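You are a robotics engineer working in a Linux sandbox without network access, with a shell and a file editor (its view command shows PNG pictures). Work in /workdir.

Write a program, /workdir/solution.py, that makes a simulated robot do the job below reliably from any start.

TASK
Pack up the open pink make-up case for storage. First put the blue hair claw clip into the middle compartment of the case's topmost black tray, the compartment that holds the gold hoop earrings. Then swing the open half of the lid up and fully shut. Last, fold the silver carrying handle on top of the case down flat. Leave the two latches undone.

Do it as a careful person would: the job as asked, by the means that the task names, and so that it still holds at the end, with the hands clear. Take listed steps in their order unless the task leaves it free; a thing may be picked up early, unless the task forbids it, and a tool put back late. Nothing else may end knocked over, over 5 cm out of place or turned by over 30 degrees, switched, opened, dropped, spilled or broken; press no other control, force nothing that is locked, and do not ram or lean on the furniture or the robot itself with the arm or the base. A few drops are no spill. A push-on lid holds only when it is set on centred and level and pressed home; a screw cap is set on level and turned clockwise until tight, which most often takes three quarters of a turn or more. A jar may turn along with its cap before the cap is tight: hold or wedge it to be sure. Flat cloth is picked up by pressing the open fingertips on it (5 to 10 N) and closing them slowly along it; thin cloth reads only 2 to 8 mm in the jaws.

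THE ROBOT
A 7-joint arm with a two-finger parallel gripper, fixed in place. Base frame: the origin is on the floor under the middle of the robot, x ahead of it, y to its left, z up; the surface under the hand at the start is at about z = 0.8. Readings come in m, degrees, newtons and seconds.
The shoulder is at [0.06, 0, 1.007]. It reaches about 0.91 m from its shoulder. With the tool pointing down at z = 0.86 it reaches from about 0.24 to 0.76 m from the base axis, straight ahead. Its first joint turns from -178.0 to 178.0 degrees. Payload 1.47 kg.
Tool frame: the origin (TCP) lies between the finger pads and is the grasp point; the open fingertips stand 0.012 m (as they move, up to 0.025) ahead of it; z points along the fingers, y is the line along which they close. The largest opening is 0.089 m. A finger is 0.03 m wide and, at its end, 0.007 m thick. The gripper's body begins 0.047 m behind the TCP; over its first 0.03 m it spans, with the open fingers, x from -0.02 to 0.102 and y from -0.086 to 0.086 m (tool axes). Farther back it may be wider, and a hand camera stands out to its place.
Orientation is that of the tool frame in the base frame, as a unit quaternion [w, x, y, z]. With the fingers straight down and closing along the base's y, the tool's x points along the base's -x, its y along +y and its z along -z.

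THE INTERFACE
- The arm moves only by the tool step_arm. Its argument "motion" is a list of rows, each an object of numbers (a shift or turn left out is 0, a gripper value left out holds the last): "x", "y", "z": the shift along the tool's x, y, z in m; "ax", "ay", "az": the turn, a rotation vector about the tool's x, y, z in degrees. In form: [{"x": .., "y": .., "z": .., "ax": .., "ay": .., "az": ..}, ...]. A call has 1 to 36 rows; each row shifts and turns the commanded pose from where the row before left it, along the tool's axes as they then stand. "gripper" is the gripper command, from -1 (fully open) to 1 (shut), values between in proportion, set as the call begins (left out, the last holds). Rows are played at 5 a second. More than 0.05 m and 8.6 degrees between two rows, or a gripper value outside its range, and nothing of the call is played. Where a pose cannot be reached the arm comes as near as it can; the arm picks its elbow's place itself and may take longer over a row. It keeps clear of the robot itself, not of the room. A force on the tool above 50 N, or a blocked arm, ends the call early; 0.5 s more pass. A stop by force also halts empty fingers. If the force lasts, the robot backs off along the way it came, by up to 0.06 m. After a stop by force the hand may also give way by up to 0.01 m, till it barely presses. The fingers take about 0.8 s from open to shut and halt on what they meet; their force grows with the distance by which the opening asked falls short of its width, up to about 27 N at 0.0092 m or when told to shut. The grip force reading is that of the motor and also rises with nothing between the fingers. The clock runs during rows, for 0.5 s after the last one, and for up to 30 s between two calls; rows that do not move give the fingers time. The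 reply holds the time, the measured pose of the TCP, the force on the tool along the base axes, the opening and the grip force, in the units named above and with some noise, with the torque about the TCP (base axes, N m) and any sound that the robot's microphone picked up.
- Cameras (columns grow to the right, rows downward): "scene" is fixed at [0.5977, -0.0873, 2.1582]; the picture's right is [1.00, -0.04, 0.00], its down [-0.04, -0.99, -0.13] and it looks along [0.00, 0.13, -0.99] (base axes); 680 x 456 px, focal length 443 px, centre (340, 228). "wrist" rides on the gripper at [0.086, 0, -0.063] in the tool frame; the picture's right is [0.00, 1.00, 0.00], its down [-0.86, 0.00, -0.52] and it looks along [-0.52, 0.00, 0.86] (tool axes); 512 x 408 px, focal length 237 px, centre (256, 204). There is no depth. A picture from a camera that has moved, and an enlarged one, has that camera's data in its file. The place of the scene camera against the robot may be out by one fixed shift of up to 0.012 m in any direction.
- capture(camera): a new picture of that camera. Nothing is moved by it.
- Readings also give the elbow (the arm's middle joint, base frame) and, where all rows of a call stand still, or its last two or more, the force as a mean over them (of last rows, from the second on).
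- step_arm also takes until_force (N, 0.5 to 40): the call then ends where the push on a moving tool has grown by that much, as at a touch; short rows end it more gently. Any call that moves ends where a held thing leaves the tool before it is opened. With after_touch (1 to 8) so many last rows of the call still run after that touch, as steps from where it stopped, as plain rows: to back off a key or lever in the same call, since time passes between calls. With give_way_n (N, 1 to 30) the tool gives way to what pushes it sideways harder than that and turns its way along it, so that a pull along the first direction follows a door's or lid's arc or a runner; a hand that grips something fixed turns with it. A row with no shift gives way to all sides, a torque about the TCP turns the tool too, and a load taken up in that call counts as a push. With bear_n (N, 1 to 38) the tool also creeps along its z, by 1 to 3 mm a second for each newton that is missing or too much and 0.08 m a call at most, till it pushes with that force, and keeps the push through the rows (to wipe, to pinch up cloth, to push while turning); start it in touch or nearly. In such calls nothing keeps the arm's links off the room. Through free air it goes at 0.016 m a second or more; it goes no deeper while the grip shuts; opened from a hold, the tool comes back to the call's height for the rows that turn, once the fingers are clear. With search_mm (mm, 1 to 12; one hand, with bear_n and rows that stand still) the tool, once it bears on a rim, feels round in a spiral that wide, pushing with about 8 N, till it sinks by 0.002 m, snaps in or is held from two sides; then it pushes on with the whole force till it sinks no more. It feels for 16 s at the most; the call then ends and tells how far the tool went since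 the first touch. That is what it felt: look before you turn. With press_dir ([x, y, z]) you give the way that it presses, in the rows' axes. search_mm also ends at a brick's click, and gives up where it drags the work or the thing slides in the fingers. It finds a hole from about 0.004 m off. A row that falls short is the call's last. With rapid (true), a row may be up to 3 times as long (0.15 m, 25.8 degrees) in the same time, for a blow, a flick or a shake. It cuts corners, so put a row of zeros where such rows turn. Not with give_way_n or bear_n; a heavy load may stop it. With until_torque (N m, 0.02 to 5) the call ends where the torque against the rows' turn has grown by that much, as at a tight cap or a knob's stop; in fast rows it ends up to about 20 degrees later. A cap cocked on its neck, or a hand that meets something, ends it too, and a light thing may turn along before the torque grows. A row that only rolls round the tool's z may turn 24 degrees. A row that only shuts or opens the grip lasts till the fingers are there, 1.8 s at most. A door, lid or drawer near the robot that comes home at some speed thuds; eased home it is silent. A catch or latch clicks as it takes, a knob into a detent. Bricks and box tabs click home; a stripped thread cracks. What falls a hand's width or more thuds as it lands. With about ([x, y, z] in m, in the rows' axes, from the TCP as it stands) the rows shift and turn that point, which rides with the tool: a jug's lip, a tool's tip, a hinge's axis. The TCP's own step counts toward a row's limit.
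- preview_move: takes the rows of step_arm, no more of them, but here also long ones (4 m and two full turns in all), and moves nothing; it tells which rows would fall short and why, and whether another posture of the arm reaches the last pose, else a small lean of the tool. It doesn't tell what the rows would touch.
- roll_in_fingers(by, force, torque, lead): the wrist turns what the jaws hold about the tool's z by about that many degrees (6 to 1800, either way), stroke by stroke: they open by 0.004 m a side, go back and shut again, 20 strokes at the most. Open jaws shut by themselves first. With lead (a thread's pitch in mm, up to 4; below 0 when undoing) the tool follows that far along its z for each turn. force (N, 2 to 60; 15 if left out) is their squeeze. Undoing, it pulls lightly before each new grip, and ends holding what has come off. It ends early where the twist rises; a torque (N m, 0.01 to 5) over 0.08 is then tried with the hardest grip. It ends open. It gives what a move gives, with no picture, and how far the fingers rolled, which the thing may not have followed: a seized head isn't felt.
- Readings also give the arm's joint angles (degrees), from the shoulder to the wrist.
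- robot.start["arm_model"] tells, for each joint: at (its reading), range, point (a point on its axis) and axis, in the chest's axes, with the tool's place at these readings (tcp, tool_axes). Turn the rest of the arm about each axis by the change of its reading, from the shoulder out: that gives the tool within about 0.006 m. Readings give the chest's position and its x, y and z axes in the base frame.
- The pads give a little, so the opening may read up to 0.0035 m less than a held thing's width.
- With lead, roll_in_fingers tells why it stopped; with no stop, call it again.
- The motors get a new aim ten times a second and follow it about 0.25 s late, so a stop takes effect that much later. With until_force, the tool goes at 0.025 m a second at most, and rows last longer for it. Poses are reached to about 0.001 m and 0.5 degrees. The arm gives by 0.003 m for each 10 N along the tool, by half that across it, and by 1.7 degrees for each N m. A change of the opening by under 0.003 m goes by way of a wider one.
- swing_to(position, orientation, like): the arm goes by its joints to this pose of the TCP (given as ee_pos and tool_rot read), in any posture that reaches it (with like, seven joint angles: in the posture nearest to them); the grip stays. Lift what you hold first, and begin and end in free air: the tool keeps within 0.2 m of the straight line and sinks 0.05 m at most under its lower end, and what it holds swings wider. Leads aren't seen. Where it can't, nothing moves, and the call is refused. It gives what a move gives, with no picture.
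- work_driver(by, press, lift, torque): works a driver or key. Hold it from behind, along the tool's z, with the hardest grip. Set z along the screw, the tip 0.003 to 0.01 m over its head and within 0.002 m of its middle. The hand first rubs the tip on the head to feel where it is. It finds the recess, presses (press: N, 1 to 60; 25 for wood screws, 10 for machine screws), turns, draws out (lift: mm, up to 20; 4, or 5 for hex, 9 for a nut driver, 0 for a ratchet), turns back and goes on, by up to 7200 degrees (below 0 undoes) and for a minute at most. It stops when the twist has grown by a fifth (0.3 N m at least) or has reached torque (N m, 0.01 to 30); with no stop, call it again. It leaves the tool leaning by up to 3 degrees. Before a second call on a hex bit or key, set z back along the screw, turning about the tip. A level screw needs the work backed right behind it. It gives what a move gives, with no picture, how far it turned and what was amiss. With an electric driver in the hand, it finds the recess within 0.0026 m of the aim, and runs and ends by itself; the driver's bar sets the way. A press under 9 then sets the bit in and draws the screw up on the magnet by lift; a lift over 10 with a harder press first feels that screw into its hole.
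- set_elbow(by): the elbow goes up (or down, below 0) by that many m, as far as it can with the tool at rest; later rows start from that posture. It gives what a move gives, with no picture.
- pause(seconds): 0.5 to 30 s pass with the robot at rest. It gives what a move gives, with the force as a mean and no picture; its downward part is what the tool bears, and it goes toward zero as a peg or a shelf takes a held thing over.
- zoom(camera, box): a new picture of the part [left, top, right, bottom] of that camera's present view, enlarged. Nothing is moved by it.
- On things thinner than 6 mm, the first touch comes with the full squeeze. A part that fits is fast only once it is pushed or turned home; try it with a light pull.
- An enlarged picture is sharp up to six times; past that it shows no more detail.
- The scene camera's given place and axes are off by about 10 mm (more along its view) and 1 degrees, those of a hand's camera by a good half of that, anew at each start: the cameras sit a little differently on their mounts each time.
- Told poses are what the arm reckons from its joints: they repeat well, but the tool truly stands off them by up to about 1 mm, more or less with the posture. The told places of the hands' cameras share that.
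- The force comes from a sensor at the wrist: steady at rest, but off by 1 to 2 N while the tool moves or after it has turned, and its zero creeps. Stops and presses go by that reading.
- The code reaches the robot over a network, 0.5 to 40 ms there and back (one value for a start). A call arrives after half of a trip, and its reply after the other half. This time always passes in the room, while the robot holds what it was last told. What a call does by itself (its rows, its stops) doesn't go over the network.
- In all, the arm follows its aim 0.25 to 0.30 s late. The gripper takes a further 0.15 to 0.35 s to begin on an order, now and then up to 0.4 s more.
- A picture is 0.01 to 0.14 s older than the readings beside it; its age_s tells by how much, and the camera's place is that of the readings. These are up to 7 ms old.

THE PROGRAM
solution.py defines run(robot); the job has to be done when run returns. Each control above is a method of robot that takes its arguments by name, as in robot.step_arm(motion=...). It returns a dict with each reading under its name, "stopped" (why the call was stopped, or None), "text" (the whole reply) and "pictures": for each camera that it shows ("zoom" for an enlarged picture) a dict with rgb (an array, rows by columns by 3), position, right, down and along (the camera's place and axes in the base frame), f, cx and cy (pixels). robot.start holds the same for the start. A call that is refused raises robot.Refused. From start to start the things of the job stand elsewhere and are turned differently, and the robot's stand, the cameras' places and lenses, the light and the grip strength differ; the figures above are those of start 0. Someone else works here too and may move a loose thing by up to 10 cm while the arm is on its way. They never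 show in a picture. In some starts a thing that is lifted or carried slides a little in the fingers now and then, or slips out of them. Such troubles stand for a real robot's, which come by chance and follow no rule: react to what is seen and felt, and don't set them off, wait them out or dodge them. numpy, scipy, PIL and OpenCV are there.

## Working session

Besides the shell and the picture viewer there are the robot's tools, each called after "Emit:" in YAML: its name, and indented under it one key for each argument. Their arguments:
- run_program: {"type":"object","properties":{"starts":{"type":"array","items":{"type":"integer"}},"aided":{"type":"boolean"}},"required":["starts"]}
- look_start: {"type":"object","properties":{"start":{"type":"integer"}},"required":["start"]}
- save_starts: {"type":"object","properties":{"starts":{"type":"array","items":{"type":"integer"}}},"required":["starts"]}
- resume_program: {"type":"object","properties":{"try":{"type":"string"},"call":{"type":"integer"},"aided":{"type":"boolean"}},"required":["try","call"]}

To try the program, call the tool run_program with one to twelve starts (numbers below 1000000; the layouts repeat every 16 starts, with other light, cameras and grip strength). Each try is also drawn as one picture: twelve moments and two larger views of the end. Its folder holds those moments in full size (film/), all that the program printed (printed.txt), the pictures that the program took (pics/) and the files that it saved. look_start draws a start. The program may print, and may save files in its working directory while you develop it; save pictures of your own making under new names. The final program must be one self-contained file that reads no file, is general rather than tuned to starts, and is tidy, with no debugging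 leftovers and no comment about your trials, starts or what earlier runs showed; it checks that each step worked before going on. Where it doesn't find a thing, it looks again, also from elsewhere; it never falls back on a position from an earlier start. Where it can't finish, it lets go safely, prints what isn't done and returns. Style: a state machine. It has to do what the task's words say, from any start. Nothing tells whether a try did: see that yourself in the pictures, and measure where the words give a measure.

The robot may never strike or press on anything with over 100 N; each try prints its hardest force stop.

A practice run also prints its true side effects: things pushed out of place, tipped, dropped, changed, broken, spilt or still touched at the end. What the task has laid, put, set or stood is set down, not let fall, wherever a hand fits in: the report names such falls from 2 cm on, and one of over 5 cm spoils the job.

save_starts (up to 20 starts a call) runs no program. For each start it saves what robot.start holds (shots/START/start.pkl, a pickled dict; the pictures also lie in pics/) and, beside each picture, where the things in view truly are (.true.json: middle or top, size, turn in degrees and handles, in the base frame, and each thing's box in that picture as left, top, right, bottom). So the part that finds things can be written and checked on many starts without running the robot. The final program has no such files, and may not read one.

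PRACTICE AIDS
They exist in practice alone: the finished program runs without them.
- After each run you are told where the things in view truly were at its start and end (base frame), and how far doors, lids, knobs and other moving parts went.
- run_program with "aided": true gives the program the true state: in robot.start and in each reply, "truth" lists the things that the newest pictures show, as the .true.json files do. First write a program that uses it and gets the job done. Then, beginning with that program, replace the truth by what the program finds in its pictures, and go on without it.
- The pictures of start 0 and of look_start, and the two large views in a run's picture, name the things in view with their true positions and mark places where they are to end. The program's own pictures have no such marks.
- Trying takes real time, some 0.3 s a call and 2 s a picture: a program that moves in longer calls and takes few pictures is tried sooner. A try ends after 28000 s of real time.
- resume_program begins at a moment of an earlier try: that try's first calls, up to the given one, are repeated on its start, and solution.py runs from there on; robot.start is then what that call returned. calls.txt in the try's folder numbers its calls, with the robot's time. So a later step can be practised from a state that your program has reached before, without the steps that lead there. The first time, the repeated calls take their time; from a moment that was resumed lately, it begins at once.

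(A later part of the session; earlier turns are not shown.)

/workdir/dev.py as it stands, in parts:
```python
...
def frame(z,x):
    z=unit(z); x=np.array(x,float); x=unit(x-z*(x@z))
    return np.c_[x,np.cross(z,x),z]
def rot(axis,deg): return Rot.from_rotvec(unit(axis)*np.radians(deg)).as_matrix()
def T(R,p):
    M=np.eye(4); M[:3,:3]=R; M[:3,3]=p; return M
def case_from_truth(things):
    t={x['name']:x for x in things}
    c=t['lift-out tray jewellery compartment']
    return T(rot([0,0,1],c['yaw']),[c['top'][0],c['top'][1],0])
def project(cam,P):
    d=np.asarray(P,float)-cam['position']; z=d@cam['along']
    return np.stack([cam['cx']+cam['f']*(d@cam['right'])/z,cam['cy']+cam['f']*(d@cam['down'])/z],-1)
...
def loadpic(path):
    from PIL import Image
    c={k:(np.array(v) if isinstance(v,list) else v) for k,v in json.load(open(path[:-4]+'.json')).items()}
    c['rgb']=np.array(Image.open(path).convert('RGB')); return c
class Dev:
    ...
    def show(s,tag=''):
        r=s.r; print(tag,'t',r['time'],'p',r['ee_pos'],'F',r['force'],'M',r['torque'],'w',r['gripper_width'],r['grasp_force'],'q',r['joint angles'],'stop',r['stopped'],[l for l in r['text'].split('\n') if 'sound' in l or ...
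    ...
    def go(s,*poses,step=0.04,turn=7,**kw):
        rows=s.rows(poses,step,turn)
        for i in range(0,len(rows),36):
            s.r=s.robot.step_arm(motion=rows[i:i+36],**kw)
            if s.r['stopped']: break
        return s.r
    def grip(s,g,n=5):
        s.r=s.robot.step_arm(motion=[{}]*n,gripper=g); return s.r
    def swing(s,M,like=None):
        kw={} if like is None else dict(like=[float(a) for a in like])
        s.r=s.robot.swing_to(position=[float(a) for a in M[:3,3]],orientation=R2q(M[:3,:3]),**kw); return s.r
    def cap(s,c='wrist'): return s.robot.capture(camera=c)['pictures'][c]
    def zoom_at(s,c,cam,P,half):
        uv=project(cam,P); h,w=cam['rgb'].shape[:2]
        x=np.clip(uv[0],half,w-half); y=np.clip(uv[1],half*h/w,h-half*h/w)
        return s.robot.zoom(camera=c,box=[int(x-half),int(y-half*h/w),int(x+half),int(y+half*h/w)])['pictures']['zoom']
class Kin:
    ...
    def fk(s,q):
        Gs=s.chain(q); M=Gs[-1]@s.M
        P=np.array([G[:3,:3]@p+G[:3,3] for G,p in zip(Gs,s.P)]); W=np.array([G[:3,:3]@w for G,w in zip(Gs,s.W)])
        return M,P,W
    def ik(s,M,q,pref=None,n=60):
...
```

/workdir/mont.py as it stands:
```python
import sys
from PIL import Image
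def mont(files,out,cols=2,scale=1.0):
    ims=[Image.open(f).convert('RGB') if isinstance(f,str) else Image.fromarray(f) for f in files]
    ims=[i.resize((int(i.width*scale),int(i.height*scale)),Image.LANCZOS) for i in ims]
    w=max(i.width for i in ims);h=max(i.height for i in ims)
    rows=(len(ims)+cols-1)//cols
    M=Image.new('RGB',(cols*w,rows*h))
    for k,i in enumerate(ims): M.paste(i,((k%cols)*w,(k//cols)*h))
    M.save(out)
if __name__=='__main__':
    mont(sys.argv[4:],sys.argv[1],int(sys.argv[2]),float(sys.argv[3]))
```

View /tmp/m.png

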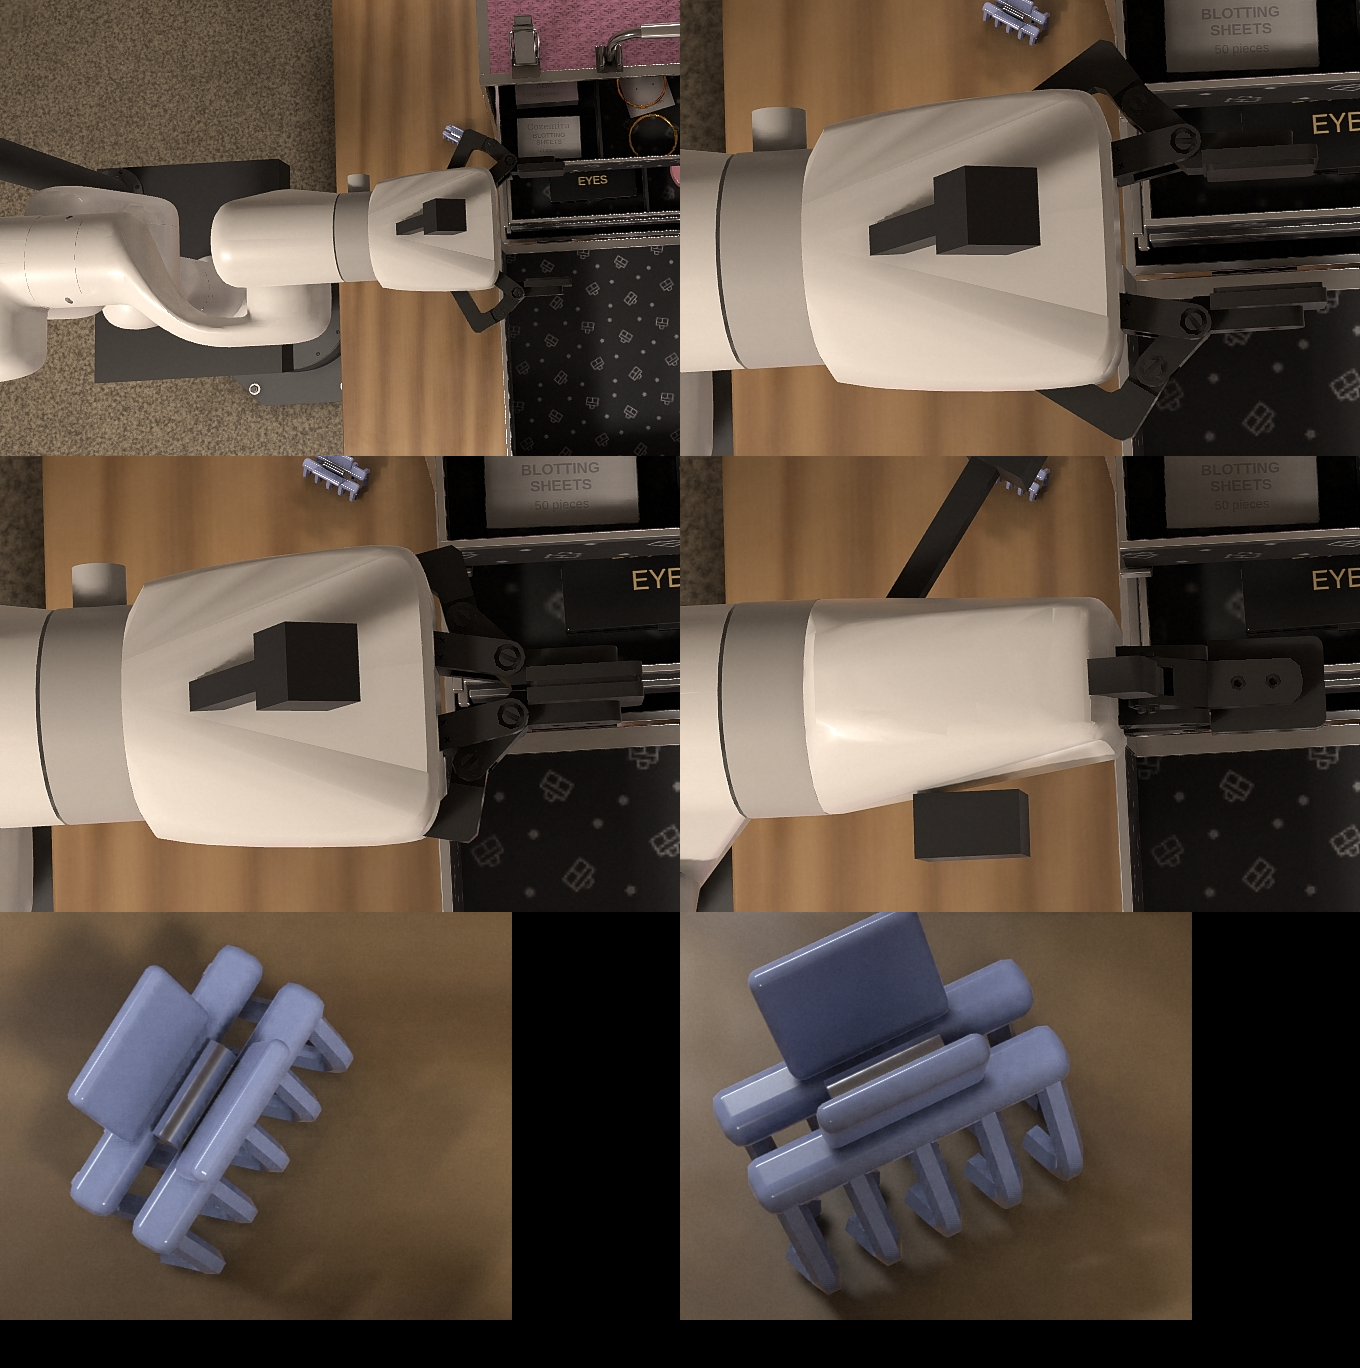

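```bash
cd /workdir; P=runs/004_start0/pics; python3 mont.py /tmp/m.png 2 1.35 $P/016_wrist.png $P/018_wrist.png $P/021_wrist.png $P/023_wrist.png $P/025_wrist.png $P/035_zoom.png; python3 - <<'EOF'
import json,glob
for f in sorted(glob.glob('/workdir/shots/*/pics/*.true.json')):
    for x in json.load(open(f))['things']:
        if x['name'] in('make-up case','make-up case right latch'): print(f[14:22],x)
EOF
```

```text
(no output)
```

View /tmp/m.png

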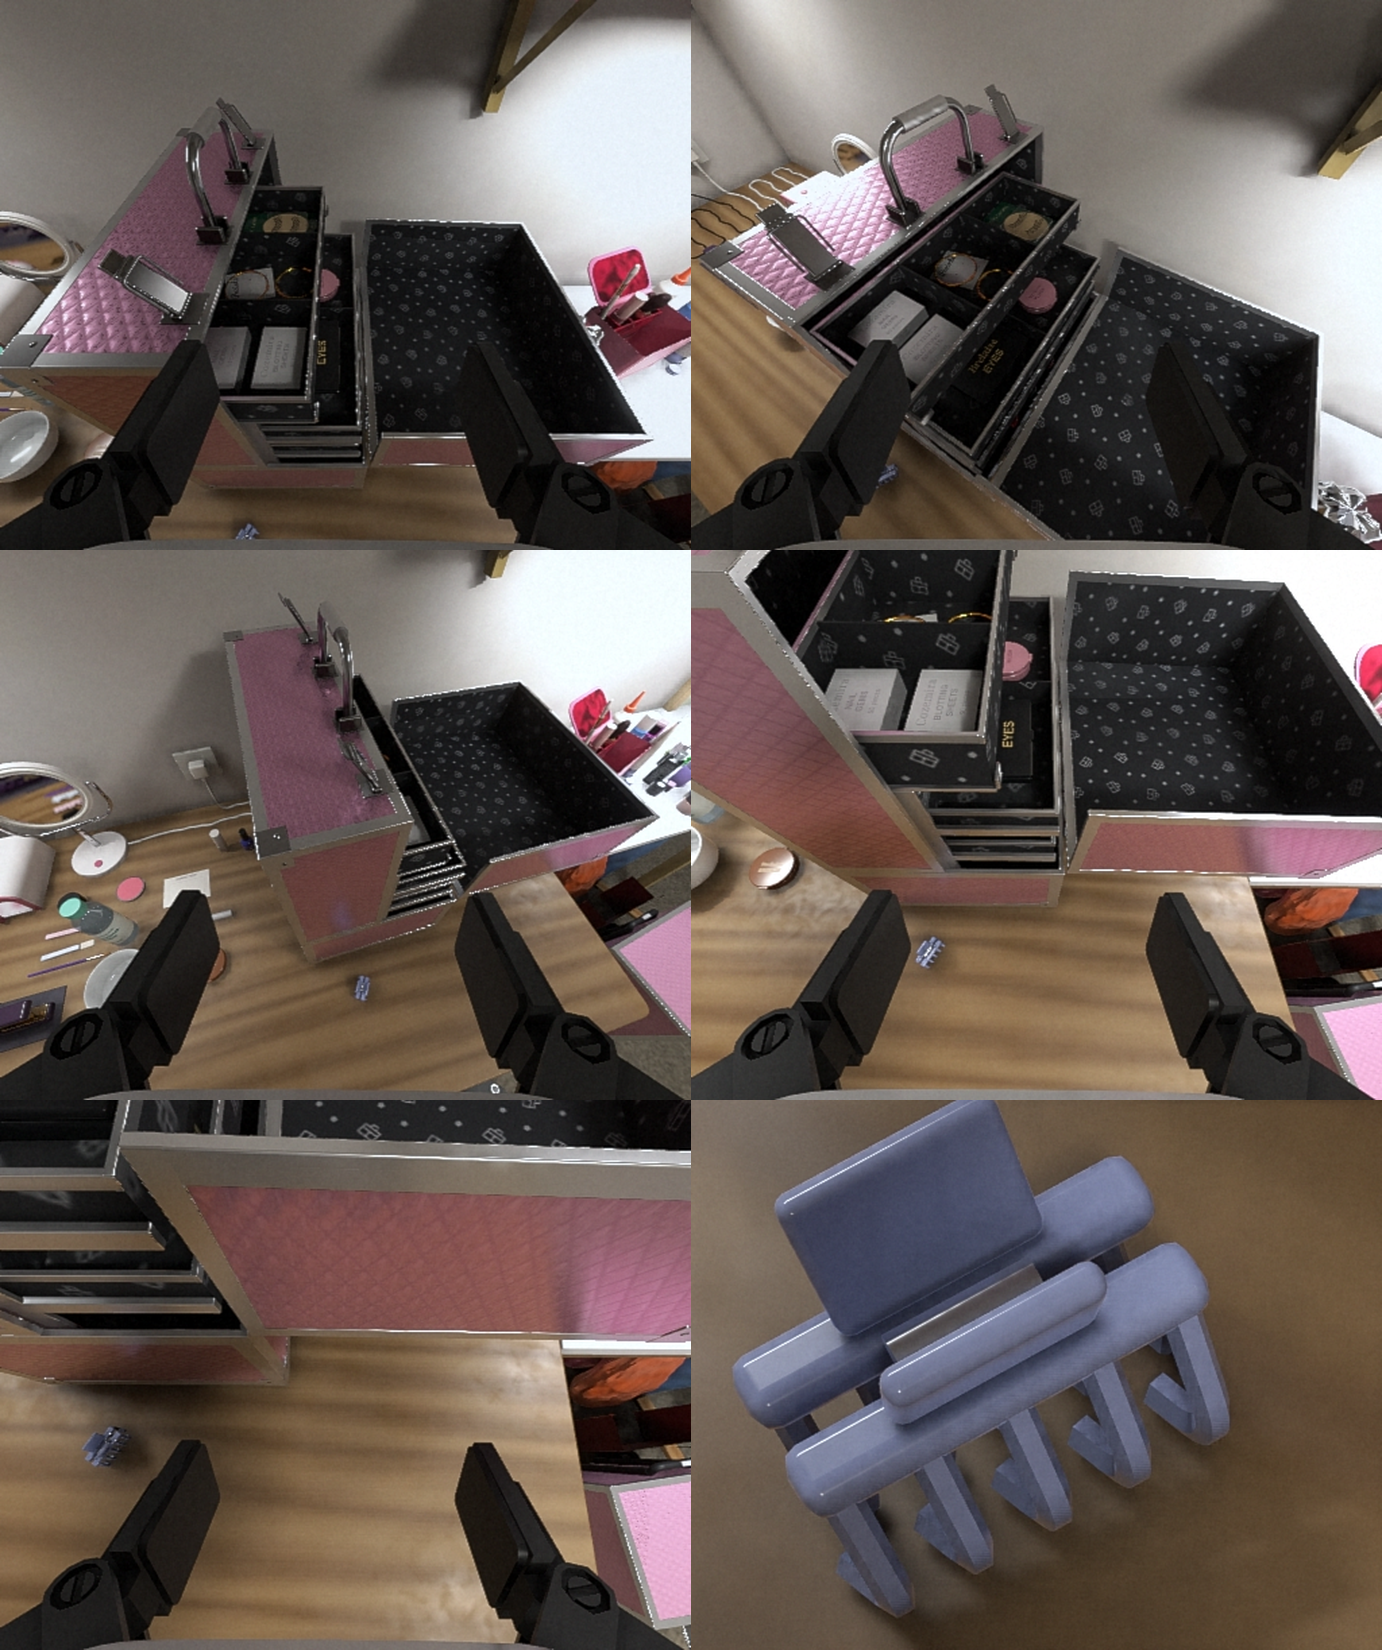

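```bash
cd /workdir; cat > wire.py <<'EOF'
from dev import *
import cv2
def rect(a,b,c,d): return [(a,b),(b,c),(c,d),(d,a)]
def boxe(lo,hi):
    E=[]
    for ax in range(3):
        o=[i for i in range(3) if i!=ax]
        for a in (lo[o[0]],hi[o[0]]):
            for b in (lo[o[1]],hi[o[1]]):
                p=np.zeros(3);q=np.zeros(3);p[o]=a,b;q[o]=a,b;p[ax]=lo[ax];q[ax]=hi[ax];E.append((p,q))
    return E
def wire(L=0.19,W=0.135,top=1.26,zb=0.958,ang=92):
    E=boxe([-L,-W,0.8],[L,W,zb])+boxe([-L,0,zb],[L,W,top])+boxe([-0.178,-0.0715,1.118],[0.178,0.0715,1.17])
    piv=np.array([0,-0.139,0.958]);R=rot([1,0,0],ang)
    E+=[(R@(p-piv)+piv,R@(q-piv)+piv) for p,q in boxe([-L,-W,zb],[L,0,top])]
    return E
def draw(cam,C,E,s=2,col=(0,255,0),img=None):
    if img is None: img=cv2.resize(cam['rgb'],None,fx=s,fy=s,interpolation=cv2.INTER_CUBIC)
    for p,q in E:
        P=np.linspace(p,q,30)@C[:3,:3].T+C[:3,3]
        P=P[(P-cam['position'])@cam['along']>0.02]
        if len(P)>1: cv2.polylines(img,[np.round((project(cam,P)*s-0.5)*16).astype(np.int32)],False,col,1,cv2.LINE_AA,4)
    return img
if __name__=='__main__':
    from mont import mont
    C=T(np.eye(3),[0.722,0.17,0])
    mont([draw(loadpic(f'runs/004_start0/pics/{n:03d}_wrist.png'),C,wire(),1.5) for n in (16,18,21,23)],'/tmp/m.png')
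EOF
python3 wire.py
```

```text
(no output)
```

View /tmp/m.png

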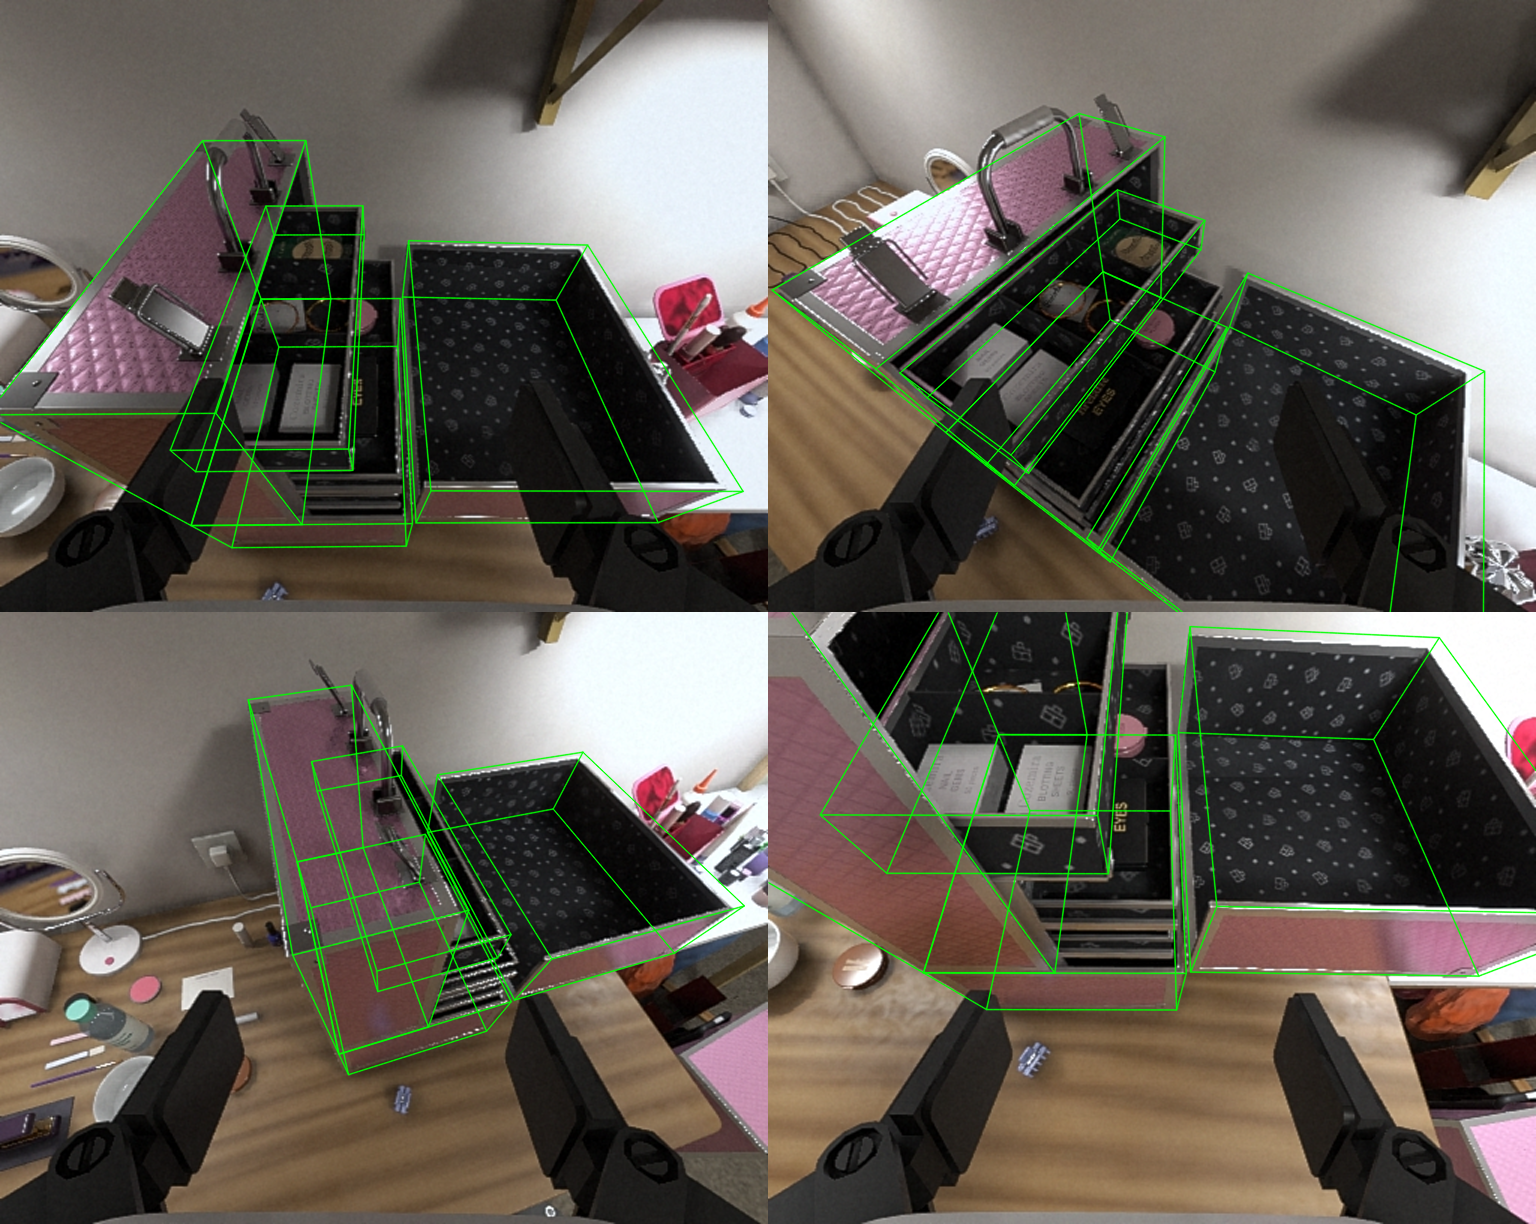

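```bash
cd /workdir; cat > coll.py <<'EOF'
from dev import *
def grid(x,y,z,step=0.008):
    ax=[np.linspace(a,b,max(2,int(np.ceil((b-a)/step))+1)) for a,b in (x,y,z)]
    G=np.stack(np.meshgrid(*ax,indexing='ij'),-1)
    m=np.ones(G.shape[:3],bool); m[1:-1,1:-1,1:-1]=False
    return G[m]
def tip(w):
    return 0.059098+np.sqrt(0.055**2-(w/2-0.009)**2)+0.061-0.15
def hand(w):
    h=w/2; t=tip(w)
    F=[grid((-.015,.015),(h,h+.007),(t-.04,t)),grid((-.008,.008),(h,h+.012),(t-.045,t-.008)),grid((-.014,.014),(h,h+.018),(t-.06,t-.04)),
       grid((-.008,.008),(h+.01,h+.032),(t-.07,t-.053)),grid((-.008,.008),(h+.02,min(h+.05,.086)),(t-.085,t-.062))]
    F=np.vstack(F); F=np.vstack([F,F*[1,-1,1]])
    B=np.vstack([grid((-.02,.02),(-.051,.051),(-.077,-.047),.012),grid((-.028,.028),(-.05,.05),(-.11,-.077),.015),grid((-.037,.037),(-.03,.03),(-.18,-.11),.015),grid((-.025,.025),(-.053,.046),(-.18,-.11),.015),
       grid((.072,.104),(-.014,.014),(-.088,-.052),.012),grid((.03,.075),(-.006,.006),(-.115,-.08),.012),grid((-.06,-.03),(-.02,.02),(-.122,-.078),.012)])
    return F,B
def boxes(lid=92,handle=True):
    B={'desk':([-.48,-.42,.7],[.25,1.2,.8]),'base':([-.19,-.137,.8],[.19,.137,.958]),'trays':([-.185,-.125,.95],[.185,.125,1.07]),
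    'floor':([-.178,-.072,1.07],[.178,.072,1.121]),'near':([-.178,-.075,1.12],[-.054,.072,1.17]),'far':([.054,-.075,1.12],[.178,.072,1.17]),'rim':([-.178,-.075,1.12],[.178,-.067,1.17]),
    'end':([-.19,0,.95],[-.175,.137,1.26]),'end2':([.175,0,.95],[.19,.137,1.26]),'back':([-.19,.067,.95],[.19,.137,1.26]),'roof':([-.19,0,1.245],[.19,.137,1.26]),
    'latch':([-.158,.008,1.26],[-.122,.065,1.322]),'latch2':([.122,.008,1.26],[.158,.065,1.322]),
    'stuff':([-.24,.27,.8],[.2,1,.9])}
    if handle: B['handle']=([-.066,.01,1.26],[.066,.032,1.35])
    out=[(n,np.eye(4),np.array(a),np.array(b)) for n,(a,b) in B.items()]
    piv=np.array([0,-0.139,0.958]);R=rot([1,0,0],-lid)
    out.append(('lid',T(R,piv-R@piv),np.array([-.19,-.137,.958]),np.array([.19,0,1.26])))
    return out
def dist(P,B,r=0,skip=()):
    best=(9,None)
    for n,M,lo,hi in B:
        if n in skip: continue
        Q=P@M[:3,:3].T+M[:3,3]; d=np.maximum(lo-Q,Q-hi)
        s=(np.linalg.norm(np.maximum(d,0),axis=1)+np.minimum(d.max(1),0)-r).min()
        if s<best[0]: best=(round(s,4),n)
    return best
def armspheres(k,q):
    M,P,W=k.fk(q); z=M[:3,2]; p=M[:3,3]; S=[]
    for a in (.19,.22,.25): S.append([*(p-a*z),.045])
    S+= [[*P[5],.048],[*(P[5]-.05*W[5]),.048]]
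    for a in (.06,.12): S.append([*(P[5]-.065*W[5]-a*W[4]),.04])
    for a in (.18,.24,.30): S.append([*(P[5]-a*W[4]),.055])
    S+=[[*P[3],.075],[*(P[3]-.05*W[3]),.06],[*(P[3]+.05*W[3]),.06]]
    return np.array(S)
def tf(M,P): return P@M[:3,:3].T+M[:3,3]
def stands():
    out=[]
    for s in range(16):
        st=pickle.load(open(f'/workdir/shots/{s}/start.pkl','rb'))
        out.append((s,Kin(st),case_from_truth(json.load(open(f'/workdir/shots/{s}/pics/000_scene.true.json'))['things'])))
    return out
def lean(az,tilt,roll):
    a=np.radians(az);t=np.radians(tilt)
    z=[np.sin(t)*np.cos(a),np.sin(t)*np.sin(a),-np.cos(t)]
    x=[np.cos(t)*np.cos(a),np.cos(t)*np.sin(a),np.sin(t)]
    return frame(z,x)@rot([0,0,1],roll)
def seed(C,M):
    p=(C@M)[:3,3]; return np.array([np.arctan2(p[1],p[0]-.06),0,0,1.5,0,.8,0])
EOF
cat > /tmp/t.py <<'EOF'
import sys; sys.path.insert(0,'/workdir')
from coll import *
S=stands(); B=boxes(); F,H=hand(0.052)
res=[]
for az in (0,15,30,45,60):
  for tilt in (20,25,30,35,40):
    for roll in (-30,-15,0,15,30,60,90,120):
      for u in (0,.012,.024):
        for v in (-.04,-.03,-.02):
          M=T(lean(az,tilt,roll),[u,v,1.121+0.03])
          a=dist(tf(M,F),B,skip=('floor',)); b=dist(tf(M,H),B)
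          res.append((min(a[0],b[0]),az,tilt,roll,u,v,a,b))
res.sort(key=lambda r:-r[0])
n=0;seen=set()
for r in res:
    _,az,tilt,roll,u,v,a,b=r
    if (az,tilt,roll) in seen: continue
    seen.add((az,tilt,roll))
    M=T(lean(az,tilt,roll),[u,v,1.151]); o=[]
    for s,k,C in [S[i] for i in (0,4,10,13,9)]:
        q,e=k.ik(C@M,seed(C,M),0); sp=armspheres(k,q)
        o.append((round(float(e),3),int(np.degrees(q[3])),float(dist(tf(np.linalg.inv(C),sp[:,:3]),B,sp[:,3])[0])))
    print(az,tilt,roll,u,v,float(a[0]),a[1],float(b[0]),b[1],o); n+=1
    if n>24: break
EOF
python3 /tmp/t.py
```

```text
45 40 15 0 -0.02 -0.0031 rim -0.0023 roof [(0.0, 79, 0.0675), (0.0, 85, 0.0622), (0.0, 73, 0.0675), (0.0, 89, 0.0675), (0.0, 105, 0.0675)]
60 35 30 0 -0.02 -0.0034 rim -0.0031 roof [(0.0, 61, 0.0785), (0.0, 68, 0.0785), (0.0, 50, 0.0785), (0.0, 75, 0.0785), (0.0, 92, 0.0785)]
45 30 30 0 -0.02 -0.0035 rim 0.0002 roof [(0.0, 65, 0.0522), (0.0, 74, 0.0502), (0.0, 58, 0.0522), (0.0, 75, 0.0522), (0.0, 95, 0.0522)]
45 30 60 0 -0.02 -0.0035 rim 0.0006 rim [(0.0, 65, 0.0522), (0.0, 74, 0.0502), (0.0, 58, 0.0522), (0.0, 75, 0.0522), (0.0, 95, 0.0522)]
30 30 15 0 -0.03 -0.0036 rim -0.0009 roof [(0.0, 72, 0.044), (0.0, 82, 0.0359), (0.0, 67, 0.044), (0.0, 80, 0.044), (0.0, 99, 0.044)]
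45 30 90 0.012 -0.02 -0.0036 rim -0.0008 rim [(0.0, 59, 0.0522), (0.0, 70, 0.0509), (0.0, 51, 0.0522), (0.0, 72, 0.0522), (0.0, 92, 0.0522)]
45 35 30 0 -0.02 -0.0036 rim 0.0014 rim [(0.0, 73, 0.0626), (0.0, 80, 0.0556), (0.0, 66, 0.0626), (0.0, 83, 0.0626), (0.0, 100, 0.0626)]
45 35 60 0 -0.02 -0.0036 rim -0.0028 rim [(0.0, 73, 0.0626), (0.0, 80, 0.0556), (0.0, 66, 0.0626), (0.0, 83, 0.0626), (0.0, 100, 0.0626)]
45 35 90 0.012 -0.02 -0.0036 rim -0.0021 rim [(0.0, 68, 0.0621), (0.0, 77, 0.0557), (0.0, 61, 0.0621), (0.0, 79, 0.0621), (0.0, 97, 0.0621)]
60 40 15 0 -0.03 -0.0036 rim -0.0023 roof [(0.0, 68, 0.0954), (0.0, 72, 0.0954), (0.0, 57, 0.0954), (0.0, 82, 0.0954), (0.0, 97, 0.0954)]
30 40 30 0 -0.02 -0.0037 rim -0.0034 rim [(0.0, 86, 0.0439), (0.0, 94, 0.0363), (0.0, 82, 0.0415), (0.0, 93, 0.0439), (0.0, 110, 0.0439)]
45 20 30 0 -0.03 -0.0037 rim -0.0022 roof [(0.0, 40, 0.041), (0.0, 59, 0.041), (0.003, 24, 0.0408), (0.0, 57, 0.041), (0.0, 83, 0.041)]
45 25 30 0 -0.03 -0.0037 rim 0.0035 roof [(0.0, 55, 0.0518), (0.0, 67, 0.0518), (0.0, 46, 0.0518), (0.0, 68, 0.0518), (0.0, 89, 0.0518)]
45 25 90 0 -0.03 -0.0037 rim 0.002 near [(0.0, 55, 0.0518), (0.0, 67, 0.0518), (0.0, 46, 0.0518), (0.0, 68, 0.0518), (0.0, 89, 0.0518)]
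45 40 30 0 -0.02 -0.0037 rim -0.0017 rim [(0.0, 79, 0.0675), (0.0, 85, 0.0622), (0.0, 73, 0.0675), (0.0, 89, 0.0675), (0.0, 105, 0.0675)]
60 30 90 0 -0.03 -0.0037 rim 0.0019 rim [(0.0, 53, 0.0773), (0.0, 62, 0.0773), (0.0, 37, 0.0773), (0.0, 69, 0.0773), (0.0, 88, 0.0773)]
15 40 15 0 -0.03 -0.0038 rim -0.0031 roof [(0.0, 90, 0.0247), (0.0, 99, 0.0178), (0.0, 87, 0.0247), (0.0, 94, 0.0247), (0.0, 112, 0.0247)]
30 25 15 0 -0.04 -0.0038 rim 0.0049 roof [(0.0, 63, 0.0452), (0.0, 74, 0.0419), (0.0, 57, 0.0452), (0.0, 73, 0.0452), (0.0, 93, 0.0452)]
30 30 30 0 -0.04 -0.0038 rim 0.0067 rim [(0.0, 72, 0.0538), (0.0, 82, 0.0444), (0.0, 67, 0.0526), (0.0, 81, 0.0538), (0.0, 99, 0.0538)]
30 35 30 0 -0.03 -0.0038 rim 0.0014 rim [(0.0, 80, 0.0515), (0.0, 88, 0.041), (0.0, 75, 0.0497), (0.0, 88, 0.0515), (0.0, 105, 0.0515)]
30 35 60 0 -0.03 -0.0038 rim -0.0023 near [(0.0, 80, 0.0515), (0.0, 88, 0.041), (0.0, 75, 0.0497), (0.0, 88, 0.0515), (0.0, 105, 0.0515)]
30 40 15 0 -0.03 -0.0038 rim -0.0001 rim [(0.0, 87, 0.0531), (0.0, 94, 0.0439), (0.0, 82, 0.0494), (0.0, 94, 0.0531), (0.0, 110, 0.0531)]
45 20 60 0 -0.03 -0.0038 rim -0.0004 roof [(0.0, 40, 0.041), (0.0, 59, 0.041), (0.003, 24, 0.0408), (0.0, 57, 0.041), (0.0, 83, 0.041)]
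60 20 30 0 -0.04 -0.0038 rim 0.0007 roof [(0.007, 29, 0.0615), (0.0, 47, 0.0613), (0.021, 27, 0.0606), (0.0, 51, 0.0613), (0.0, 78, 0.0613)]
60 25 30 0 -0.03 -0.0038 rim -0.0028 roof [(0.0, 40, 0.0645), (0.0, 56, 0.0645), (0.008, 30, 0.0635), (0.0, 61, 0.0645), (0.0, 83, 0.0645)]
```

```bash
cd /workdir; python3 - <<'EOF'
import re
s=open('coll.py').read()
s=s.replace("""grid((-.008,.008),(h+.01,h+.032),(t-.07,t-.053)),grid((-.008,.008),(h+.02,min(h+.05,.086)),(t-.085,t-.062))]""",
"""np.array([[x,y,z] for x in (-.008,.008) for y,z in np.r_[np.linspace([h+.018,t-.043],[h+.032,t-.055],5),np.linspace([h+.032,t-.055],[min(h+.05,.086),t-.072],5),np.linspace([min(h+.05,.086),t-.072],[.045,-.095],7)]])]""")
open('coll.py','w').write(s)
EOF
cat > /tmp/t.py <<'EOF'
import sys; sys.path.insert(0,'/workdir')
from coll import *
from scipy.optimize import minimize
S=stands(); B=[b for b in boxes() if b[0] in('near','far','rim','end','back','roof','latch','handle')]
rng=np.random.default_rng(0)
for w in (0.036,0.05):
 F,H=hand(w); A=np.vstack([F,H])
 for hz in (0.033,0.043):
  for tilt in (27,35):
    out=[]
    for roll0 in (20,90,-90,180):
      def f(x):
        M=T(lean(np.clip(x[0],0,50),tilt,x[1]),[x[2]/1000,x[3]/1000,1.121+hz]); return -dist(tf(M,A),B)[0]
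      best=None
      for i in range(3):
        x0=np.array([rng.uniform(10,45),roll0+rng.uniform(-20,20),rng.uniform(0,20),-33])
        r=minimize(f,x0,method='Nelder-Mead',options=dict(initial_simplex=np.vstack([x0,x0+np.diag([10,15,8,6])]),maxfev=150))
        if best is None or r.fun<best.fun: best=r
      out.append((round(-best.fun*1000,1),best.x.round().astype(int).tolist()))
    print(w,hz,tilt,[(float(a),b) for a,b in out])
EOF
time python3 /tmp/t.py
```

```text
0.036 0.033 27 [(-1.5, [20, 18, 26, -36]), (-2.9, [55, 102, 8, -38]), (-2.8, [22, -116, 21, -29]), (3.3, [84, 150, 17, -37])]
0.036 0.033 35 [(-2.1, [23, 21, 6, -26]), (-3.0, [41, 94, 12, -33]), (-3.2, [29, -105, 12, -33]), (1.1, [38, 162, 12, -29])]
0.036 0.043 27 [(-1.1, [35, 32, 19, -35]), (7.1, [44, 137, 13, -42]), (-1.9, [60, -125, 11, -26]), (8.3, [54, 143, 12, -40])]
0.036 0.043 35 [(-1.1, [23, 19, 8, -35]), (-1.3, [23, 130, 18, -48]), (-2.8, [40, -96, 3, -32]), (7.8, [54, 160, 10, -30])]
0.05 0.033 27 [(-3.3, [34, 19, 14, -29]), (-3.2, [33, 82, 13, -33]), (-3.0, [41, -89, 8, -33]), (1.5, [55, 156, 12, -35])]
0.05 0.033 35 [(-2.9, [40, 11, 4, -29]), (-3.1, [31, 67, 16, -28]), (-2.9, [34, -91, 16, -28]), (-1.4, [24, 157, 14, -32])]
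0.05 0.043 27 [(-1.5, [42, 18, 17, -31]), (-2.6, [34, 82, 12, -32]), (-2.7, [27, -110, 15, -35]), (14.2, [53, 231, 17, -76])]
0.05 0.043 35 [(-2.2, [34, 30, 17, -27]), (-0.8, [30, 143, 11, -40]), (-3.5, [52, -95, 13, -31]), (6.2, [50, 166, 7, -28])]
real	0m10.178s
user	0m10.304s
sys	0m0.036s
```

```bash
cd /workdir; cat > /tmp/t.py <<'EOF'
import sys; sys.path.insert(0,'/workdir')
from coll import *
S=stands(); F,H=hand(0.0)
piv=np.array([0,-0.139,0.958])
def lidT(a):
    R=rot([1,0,0],a); return T(R,piv-R@piv)
# pose in the shut lid's frame: side face at v=-0.137, near edge u=-0.19
def push(a,r,rad,out,roll):
    z=rot([0,0,1],-out)@rot([0,1,0],-rad)@[1,0,0]
    R=frame(z,[0,-1,0])@rot([0,0,1],roll)
    e=np.array([-0.19,-0.137,0.958+r])
    n=frame(z,[0,-1,0])[:,0]
    return lidT(a)@T(R,e+n*0.015+R[:,2]*0.005)
for r,rad,out,roll in [(0.26,0,10,0),(0.26,30,10,0),(0.26,30,25,0),(0.26,45,25,0),(0.22,30,25,0),(0.26,15,35,0),(0.26,30,35,0),(0.26,30,45,0)]:
    print(r,rad,out,roll)
    for s,k,C in [S[i] for i in (0,4,13,9,11)]:
        q=seed(C,push(92,r,rad,out,roll)); o=[]
        for a in (92,80,60,40,20,0):
            M=push(a,r,rad,out,roll); q,e=k.ik(C@M,q,0 if a==92 else None); sp=armspheres(k,q); B=boxes(a)
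            o.append((round(float(e),3),*np.degrees(q[[1,3,5]]).round().astype(int).tolist(),int(1000*dist(tf(np.linalg.inv(C),sp[:,:3]),B,sp[:,3])[0]),int(1000*dist(tf(M,H),B)[0])))
        print('   ',s,o)
EOF
python3 /tmp/t.py
```

```text
0.26 0 10 0
    0 [(0.0, 3, 145, 57, 123, 40), (0.0, -6, 145, 49, 139, 40), (0.0, -20, 144, 35, 139, 40), (0.0, -30, 141, 22, 139, 40), (0.0, -38, 137, 13, 139, 40), (0.0, -49, 133, 7, 139, 40)]
    4 [(0.0, 16, 129, 64, 123, 40), (0.0, 8, 130, 59, 139, 40), (0.0, -7, 133, 51, 139, 40), (0.0, -21, 137, 41, 139, 40), (0.0, -34, 140, 31, 139, 40), (0.0, -45, 144, 24, 139, 40)]
    13 [(0.0, -14, 163, 54, 123, 40), (0.0, -26, 162, 42, 139, 40), (0.0, -39, 157, 25, 139, 40), (0.0, -47, 149, 11, 139, 40), (0.0, -54, 140, 1, 139, 40), (0.0, -61, 131, -7, 139, 40)]
    9 [(0.0, -9, 159, 64, 123, 40), (0.0, -21, 160, 57, 139, 40), (0.0, -41, 161, 45, 139, 40), (0.0, -57, 160, 34, 139, 40), (0.0, -69, 158, 23, 139, 40), (0.0, -77, 155, 13, 139, 40)]
    11 [(0.0, -17, 166, 60, 123, 40), (0.0, -30, 167, 51, 139, 40), (0.0, -49, 165, 36, 139, 40), (0.0, -62, 161, 22, 139, 40), (0.0, -68, 156, 10, 139, 40), (0.0, -70, 150, -2, 139, 40)]
0.26 30 10 0
    0 [(0.0, -1, 149, 49, 114, 9), (0.0, -7, 150, 49, 114, 9), (0.0, -18, 151, 51, 114, 9), (0.0, -26, 152, 54, 114, 9), (0.0, -31, 153, 58, 114, 9), (0.0, -33, 153, 62, 114, 9)]
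    4 [(0.0, 8, 138, 47, 114, 9), (0.0, 2, 139, 49, 114, 9), (0.0, -9, 143, 52, 114, 9), (0.0, -19, 147, 56, 114, 9), (0.0, -29, 152, 60, 114, 9), (0.0, -36, 157, 64, 114, 9)]
    13 [(0.0, -15, 164, 52, 114, 9), (0.0, -23, 165, 52, 114, 9), (0.0, -34, 164, 52, 114, 9), (0.0, -41, 162, 53, 114, 9), (0.0, -43, 159, 56, 114, 9), (0.0, -42, 155, 59, 114, 9)]
    9 [(0.053, -17, 166, 49, 115, 9), (0.036, -26, 166, 46, 114, 9), (0.004, -40, 167, 43, 114, 9), (0.0, -53, 167, 41, 114, 9), (0.0, -62, 166, 40, 114, 9), (0.0, -70, 165, 39, 114, 9)]
    11 [(0.0, -23, 170, 48, 114, 9), (0.0, -33, 170, 45, 114, 9), (0.0, -47, 170, 41, 114, 9), (0.0, -58, 168, 38, 114, 9), (0.0, -66, 165, 36, 114, 9), (0.0, -72, 162, 35, 114, 9)]
0.26 30 25 0
    0 [(0.0, -3, 141, 26, 101, 4), (0.0, -10, 143, 29, 104, 4), (0.0, -20, 146, 36, 104, 4), (0.0, -28, 148, 45, 104, 4), (0.0, -32, 149, 55, 104, 4), (0.0, -32, 150, 66, 104, 4)]
    4 [(0.0, 6, 131, 25, 90, 4), (0.0, 0, 132, 26, 96, 4), (0.026, -12, 137, 32, 106, 4), (0.033, -40, 143, 38, 104, 4), (0.017, -97, 147, 39, 81, 4), (0.052, -115, 150, 35, 8, 4)]
    13 [(0.0, -19, 158, 31, 104, 4), (0.0, -27, 159, 33, 104, 4), (0.0, -37, 159, 39, 104, 4), (0.0, -43, 157, 47, 104, 4), (0.0, -44, 153, 55, 104, 4), (0.0, -41, 149, 64, 104, 4)]
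    9 [(0.022, -105, 162, -94, 19, 4), (0.0, -107, 164, -94, 24, 4), (0.0, -113, 166, -88, 26, 4), (0.0, -115, 168, -75, 28, 4), (0.0, -115, 171, -54, 27, 4), (0.0, -115, 173, -37, 46, 4)]
    11 [(0.0, -26, 162, 25, 102, 4), (0.0, -35, 163, 23, 104, 4), (0.0, -50, 163, 21, 104, 4), (0.0, -65, 161, 19, 104, 4), (0.0, -79, 159, 17, 104, 4), (0.0, -91, 155, 15, 104, 4)]
0.26 45 25 0
    0 [(0.0, -1, 143, 40, 76, -11), (0.0, -6, 145, 49, 76, -11), (0.0, -13, 148, 62, 76, -11), (0.0, -17, 150, 76, 76, -11), (0.0, -17, 151, 88, 76, -11), (0.0, -14, 152, 99, 76, -11)]
    4 [(0.0, 6, 133, 31, 66, -11), (0.0, 0, 136, 38, 76, -11), (0.0, -9, 142, 51, 76, -11), (0.0, -16, 148, 65, 76, -11), (0.0, -21, 154, 79, 76, -11), (0.0, -22, 158, 92, 76, -11)]
    13 [(0.0, -14, 158, 50, 76, -11), (0.0, -19, 158, 58, 76, -11), (0.0, -24, 158, 72, 76, -11), (0.0, -24, 156, 85, 76, -11), (0.0, -21, 154, 96, 76, -11), (0.0, -15, 152, 105, 76, -11)]
    9 [(0.0, -19, 161, 37, 76, -11), (0.0, -26, 163, 43, 76, -11), (0.0, -37, 165, 51, 76, -11), (0.0, -45, 166, 60, 76, -11), (0.0, -48, 167, 69, 76, -11), (0.0, -49, 167, 78, 76, -11)]
    11 [(0.0, -23, 165, 42, 76, -11), (0.0, -31, 166, 48, 76, -11), (0.0, -39, 167, 58, 76, -11), (0.0, -44, 167, 67, 76, -11), (0.0, -44, 165, 77, 76, -11), (0.0, -41, 163, 85, 76, -11)]
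0.22 30 25 0
    0 [(0.0, -6, 145, 28, 104, 4), (0.0, -12, 147, 33, 104, 4), (0.0, -20, 150, 42, 104, 4), (0.0, -25, 152, 53, 104, 4), (0.0, -27, 153, 65, 104, 4), (0.0, -24, 153, 77, 104, 4)]
    4 [(0.0, 2, 136, 25, 92, 4), (0.01, -4, 138, 28, 100, 4), (0.051, -17, 143, 35, 108, 4), (0.026, -70, 147, 38, 94, 4), (0.022, -115, 149, 36, -5, 4), (0.093, -115, 152, 32, 23, 4)]
    13 [(0.0, -21, 160, 35, 104, 4), (0.0, -27, 161, 39, 104, 4), (0.0, -33, 161, 49, 104, 4), (0.0, -35, 159, 60, 104, 4), (0.0, -33, 156, 71, 104, 4), (0.0, -27, 153, 82, 104, 4)]
    9 [(0.005, -112, 167, -94, 3, 4), (0.0, -115, 168, -90, 0, 4), (0.0, -115, 171, -77, 12, 4), (0.0, -115, 173, -59, 17, 4), (0.0, -115, 176, -41, 26, 4), (0.0, -115, 176, -32, 80, 4)]
    11 [(0.0, -30, 166, 26, 104, 4), (0.0, -38, 167, 27, 104, 4), (0.0, -51, 167, 28, 104, 4), (0.0, -61, 167, 31, 104, 4), (0.0, -69, 165, 34, 104, 4), (0.0, -73, 162, 39, 104, 4)]
0.26 15 35 0
    0 [(0.0, -2, 134, 10, 107, 14), (0.0, -7, 131, 4, 103, 14), (0.0, -26, 131, 1, 104, 14), (0.0, -47, 129, -2, 103, 14), (0.0, -67, 127, -5, 96, 14), (0.0, -86, 124, -8, 95, 14)]
    4 [(0.0, 6, 128, 22, 109, 14), (0.0, 0, 128, 15, 108, 14), (0.0, -10, 126, 7, 103, 14), (0.0, -24, 130, 10, 109, 14), (0.0, -49, 137, 14, 100, 14), (0.0, -79, 142, 16, 96, 14)]
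    13 [(0.006, -11, 170, -35, 109, 14), (0.0, -26, 170, -26, 109, 14), (0.0, -50, 167, -13, 109, 14), (0.0, -67, 162, -2, 109, 14), (0.0, -81, 156, 5, 109, 14), (0.0, -91, 149, 10, 109, 14)]
    9 [(0.0, -20, 153, 14, 108, 14), (0.0, -27, 151, 7, 106, 14), (0.0, -40, 148, 0, 102, 14), (0.0, -56, 146, -4, 102, 14), (0.0, -73, 144, -8, 98, 14), (0.0, -88, 140, -12, 96, 14)]
    11 [(0.004, -20, 175, -32, 109, 14), (0.0, -30, 176, -26, 109, 14), (0.0, -49, 174, -16, 109, 14), (0.0, -69, 171, -6, 109, 14), (0.0, -86, 167, 1, 109, 14), (0.0, -101, 162, 5, 109, 14)]
0.26 30 35 0
    0 [(0.0, -2, 136, 14, 91, -1), (0.0, -10, 139, 20, 92, -1), (0.0, -20, 143, 32, 92, -1), (0.0, -27, 146, 45, 92, -1), (0.0, -30, 146, 59, 92, -1), (0.0, -27, 147, 74, 92, -1)]
    4 [(0.0, 7, 124, 11, 66, -1), (0.015, 0, 126, 13, 79, -1), (0.002, -27, 132, 19, 72, -1), (0.0, -58, 137, 24, 67, -1), (0.0, -91, 142, 24, 66, -1), (0.022, -115, 144, 20, 8, -1)]
    13 [(0.0, -19, 154, 21, 92, -1), (0.0, -27, 156, 26, 92, -1), (0.0, -37, 156, 37, 92, -1), (0.0, -41, 153, 49, 92, -1), (0.0, -40, 149, 62, 92, -1), (0.0, -36, 145, 74, 92, -1)]
    9 [(0.026, -8, 171, -43, 92, -1), (0.0, -23, 172, -40, 92, -1), (0.0, -47, 173, -34, 92, -1), (0.0, -71, 173, -28, 92, -1), (0.0, -93, 172, -21, 92, -1), (0.0, -112, 170, -17, 92, -1)]
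    11 [(0.038, -12, 174, -42, 92, -1), (0.0, -32, 175, -34, 92, -1), (0.0, -59, 175, -21, 92, -1), (0.0, -82, 172, -12, 92, -1), (0.0, -100, 169, -7, 92, -1), (0.002, -115, 166, -4, 92, -1)]
0.26 30 45 0
    0 [(0.0, -2, 135, 7, 75, -8), (0.0, -10, 138, 17, 75, -8), (0.0, -20, 141, 33, 75, -8), (0.0, -25, 143, 51, 75, -8), (0.0, -25, 143, 68, 75, -8), (0.0, -18, 142, 87, 75, -8)]
    4 [(0.0, 8, 142, -21, 75, -8), (0.0, 10, 144, -25, 75, -8), (0.0, 29, 148, -32, 75, -8), (0.0, 50, 151, -37, 75, -8), (0.0, 73, 155, -38, 75, -8), (0.0, 99, 158, -35, 72, -8)]
    13 [(0.0, -19, 154, 16, 75, -8), (0.0, -27, 155, 26, 75, -8), (0.0, -34, 153, 43, 75, -8), (0.0, -35, 148, 60, 75, -8), (0.0, -31, 143, 76, 75, -8), (0.0, -22, 139, 94, 75, -8)]
    9 [(0.001, -18, 169, -23, 75, -8), (0.0, -31, 170, -20, 75, -8), (0.0, -55, 170, -15, 75, -8), (0.0, -78, 169, -9, 75, -8), (0.0, -98, 167, -3, 75, -8), (0.013, -115, 165, 0, 73, -8)]
    11 [(0.0, -32, 172, -19, 75, -8), (0.0, -46, 172, -12, 75, -8), (0.0, -66, 170, -2, 75, -8), (0.0, -83, 167, 6, 75, -8), (0.0, -97, 162, 11, 75, -8), (0.0, -109, 158, 14, 75, -8)]
```

```bash
cd /workdir; cat > solution.py <<'EOF'
import sys; sys.path.insert(0,'/workdir')
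from coll import *
piv=np.array([0,-0.139,0.958])
def lidT(a):
    R=rot([1,0,0],a); return T(R,piv-R@piv)
def state(r):
    return {x['name'][13:]:x['now'] for x in r['truth'] if 'now' in x and x['name'].startswith('make') and 'tray' not in x['name']}
def run(robot):
    d=Dev(robot); C=case_from_truth(robot.start['truth']); sc=robot.start['pictures']['scene']; k=Kin(robot.start)
    d.swing(T(frame([0.6,0,-0.8],[0,0,1]),[0.42,0.0,1.33]),like=[0,-40,0,110,0,60,0]); d.show()
    d.go(T(frame([1,0,-0.2],[0,1,0]),[0.60,-0.087,1.47])); d.grip(-0.1); d.show()
    d.zoom_at('scene',sc,[0.52,-0.087,1.47],100)
    d.go(T(frame([1,0,-0.0],[0,1,0]),[0.68,-0.087,1.47])); d.show()
    d.zoom_at('scene',sc,[0.60,-0.087,1.47],100)
    d.go(T(frame([1,0,-0.0],[0,0.2,-1]),[0.68,-0.087,1.47])); d.show()
    d.zoom_at('scene',sc,[0.60,-0.087,1.47],100)
    d.go(T(frame([1,0,-0.0],[0,1,0]),[0.60,-0.087,1.47]),T(frame([1,0,-0.3],[0,0,1]),[0.45,-0.1,1.33])); d.show()
    d.grip(1)
    R=frame([1,-0.1,-0.15],[0,0,1])
    def peg(a,gap=0,u=-0.187):
        L=lidT(a); n=L[:3,:3]@[0,-1,0]
        s=0.015*abs(n@R[:,0])+0.009*abs(n@R[:,1])
        p=tf(L,np.array([0,-0.137-s-gap,0.958+0.25])); p[0]=u
        return C@T(R,p)
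    d.go(C@T(R,[-0.25,-0.36,1.15]),peg(92,0.02,-0.25)); d.show()
    d.go(peg(92,0.02)); d.show(); d.cap(); d.cap('scene')
    for a in (92,89,85,80,70,60,50,40,30,25,20,16,12,8,5,3):
        d.go(peg(a),step=0.015); d.grip(1,2); d.show(a)
        if a in (70,40,20,12,8,3):
            r=robot.capture(camera='wrist'); print(state(r))
        if a in (70,40,20):
            d.go(peg(a,0.01),step=0.005); d.grip(1,5); d.show('back'); r=robot.capture(camera='wrist'); print(state(r))
    d.go(peg(3,0.03)); d.show()
EOF
cat >> dev.py <<'EOF'
EOF
```

```text
(no output)
```

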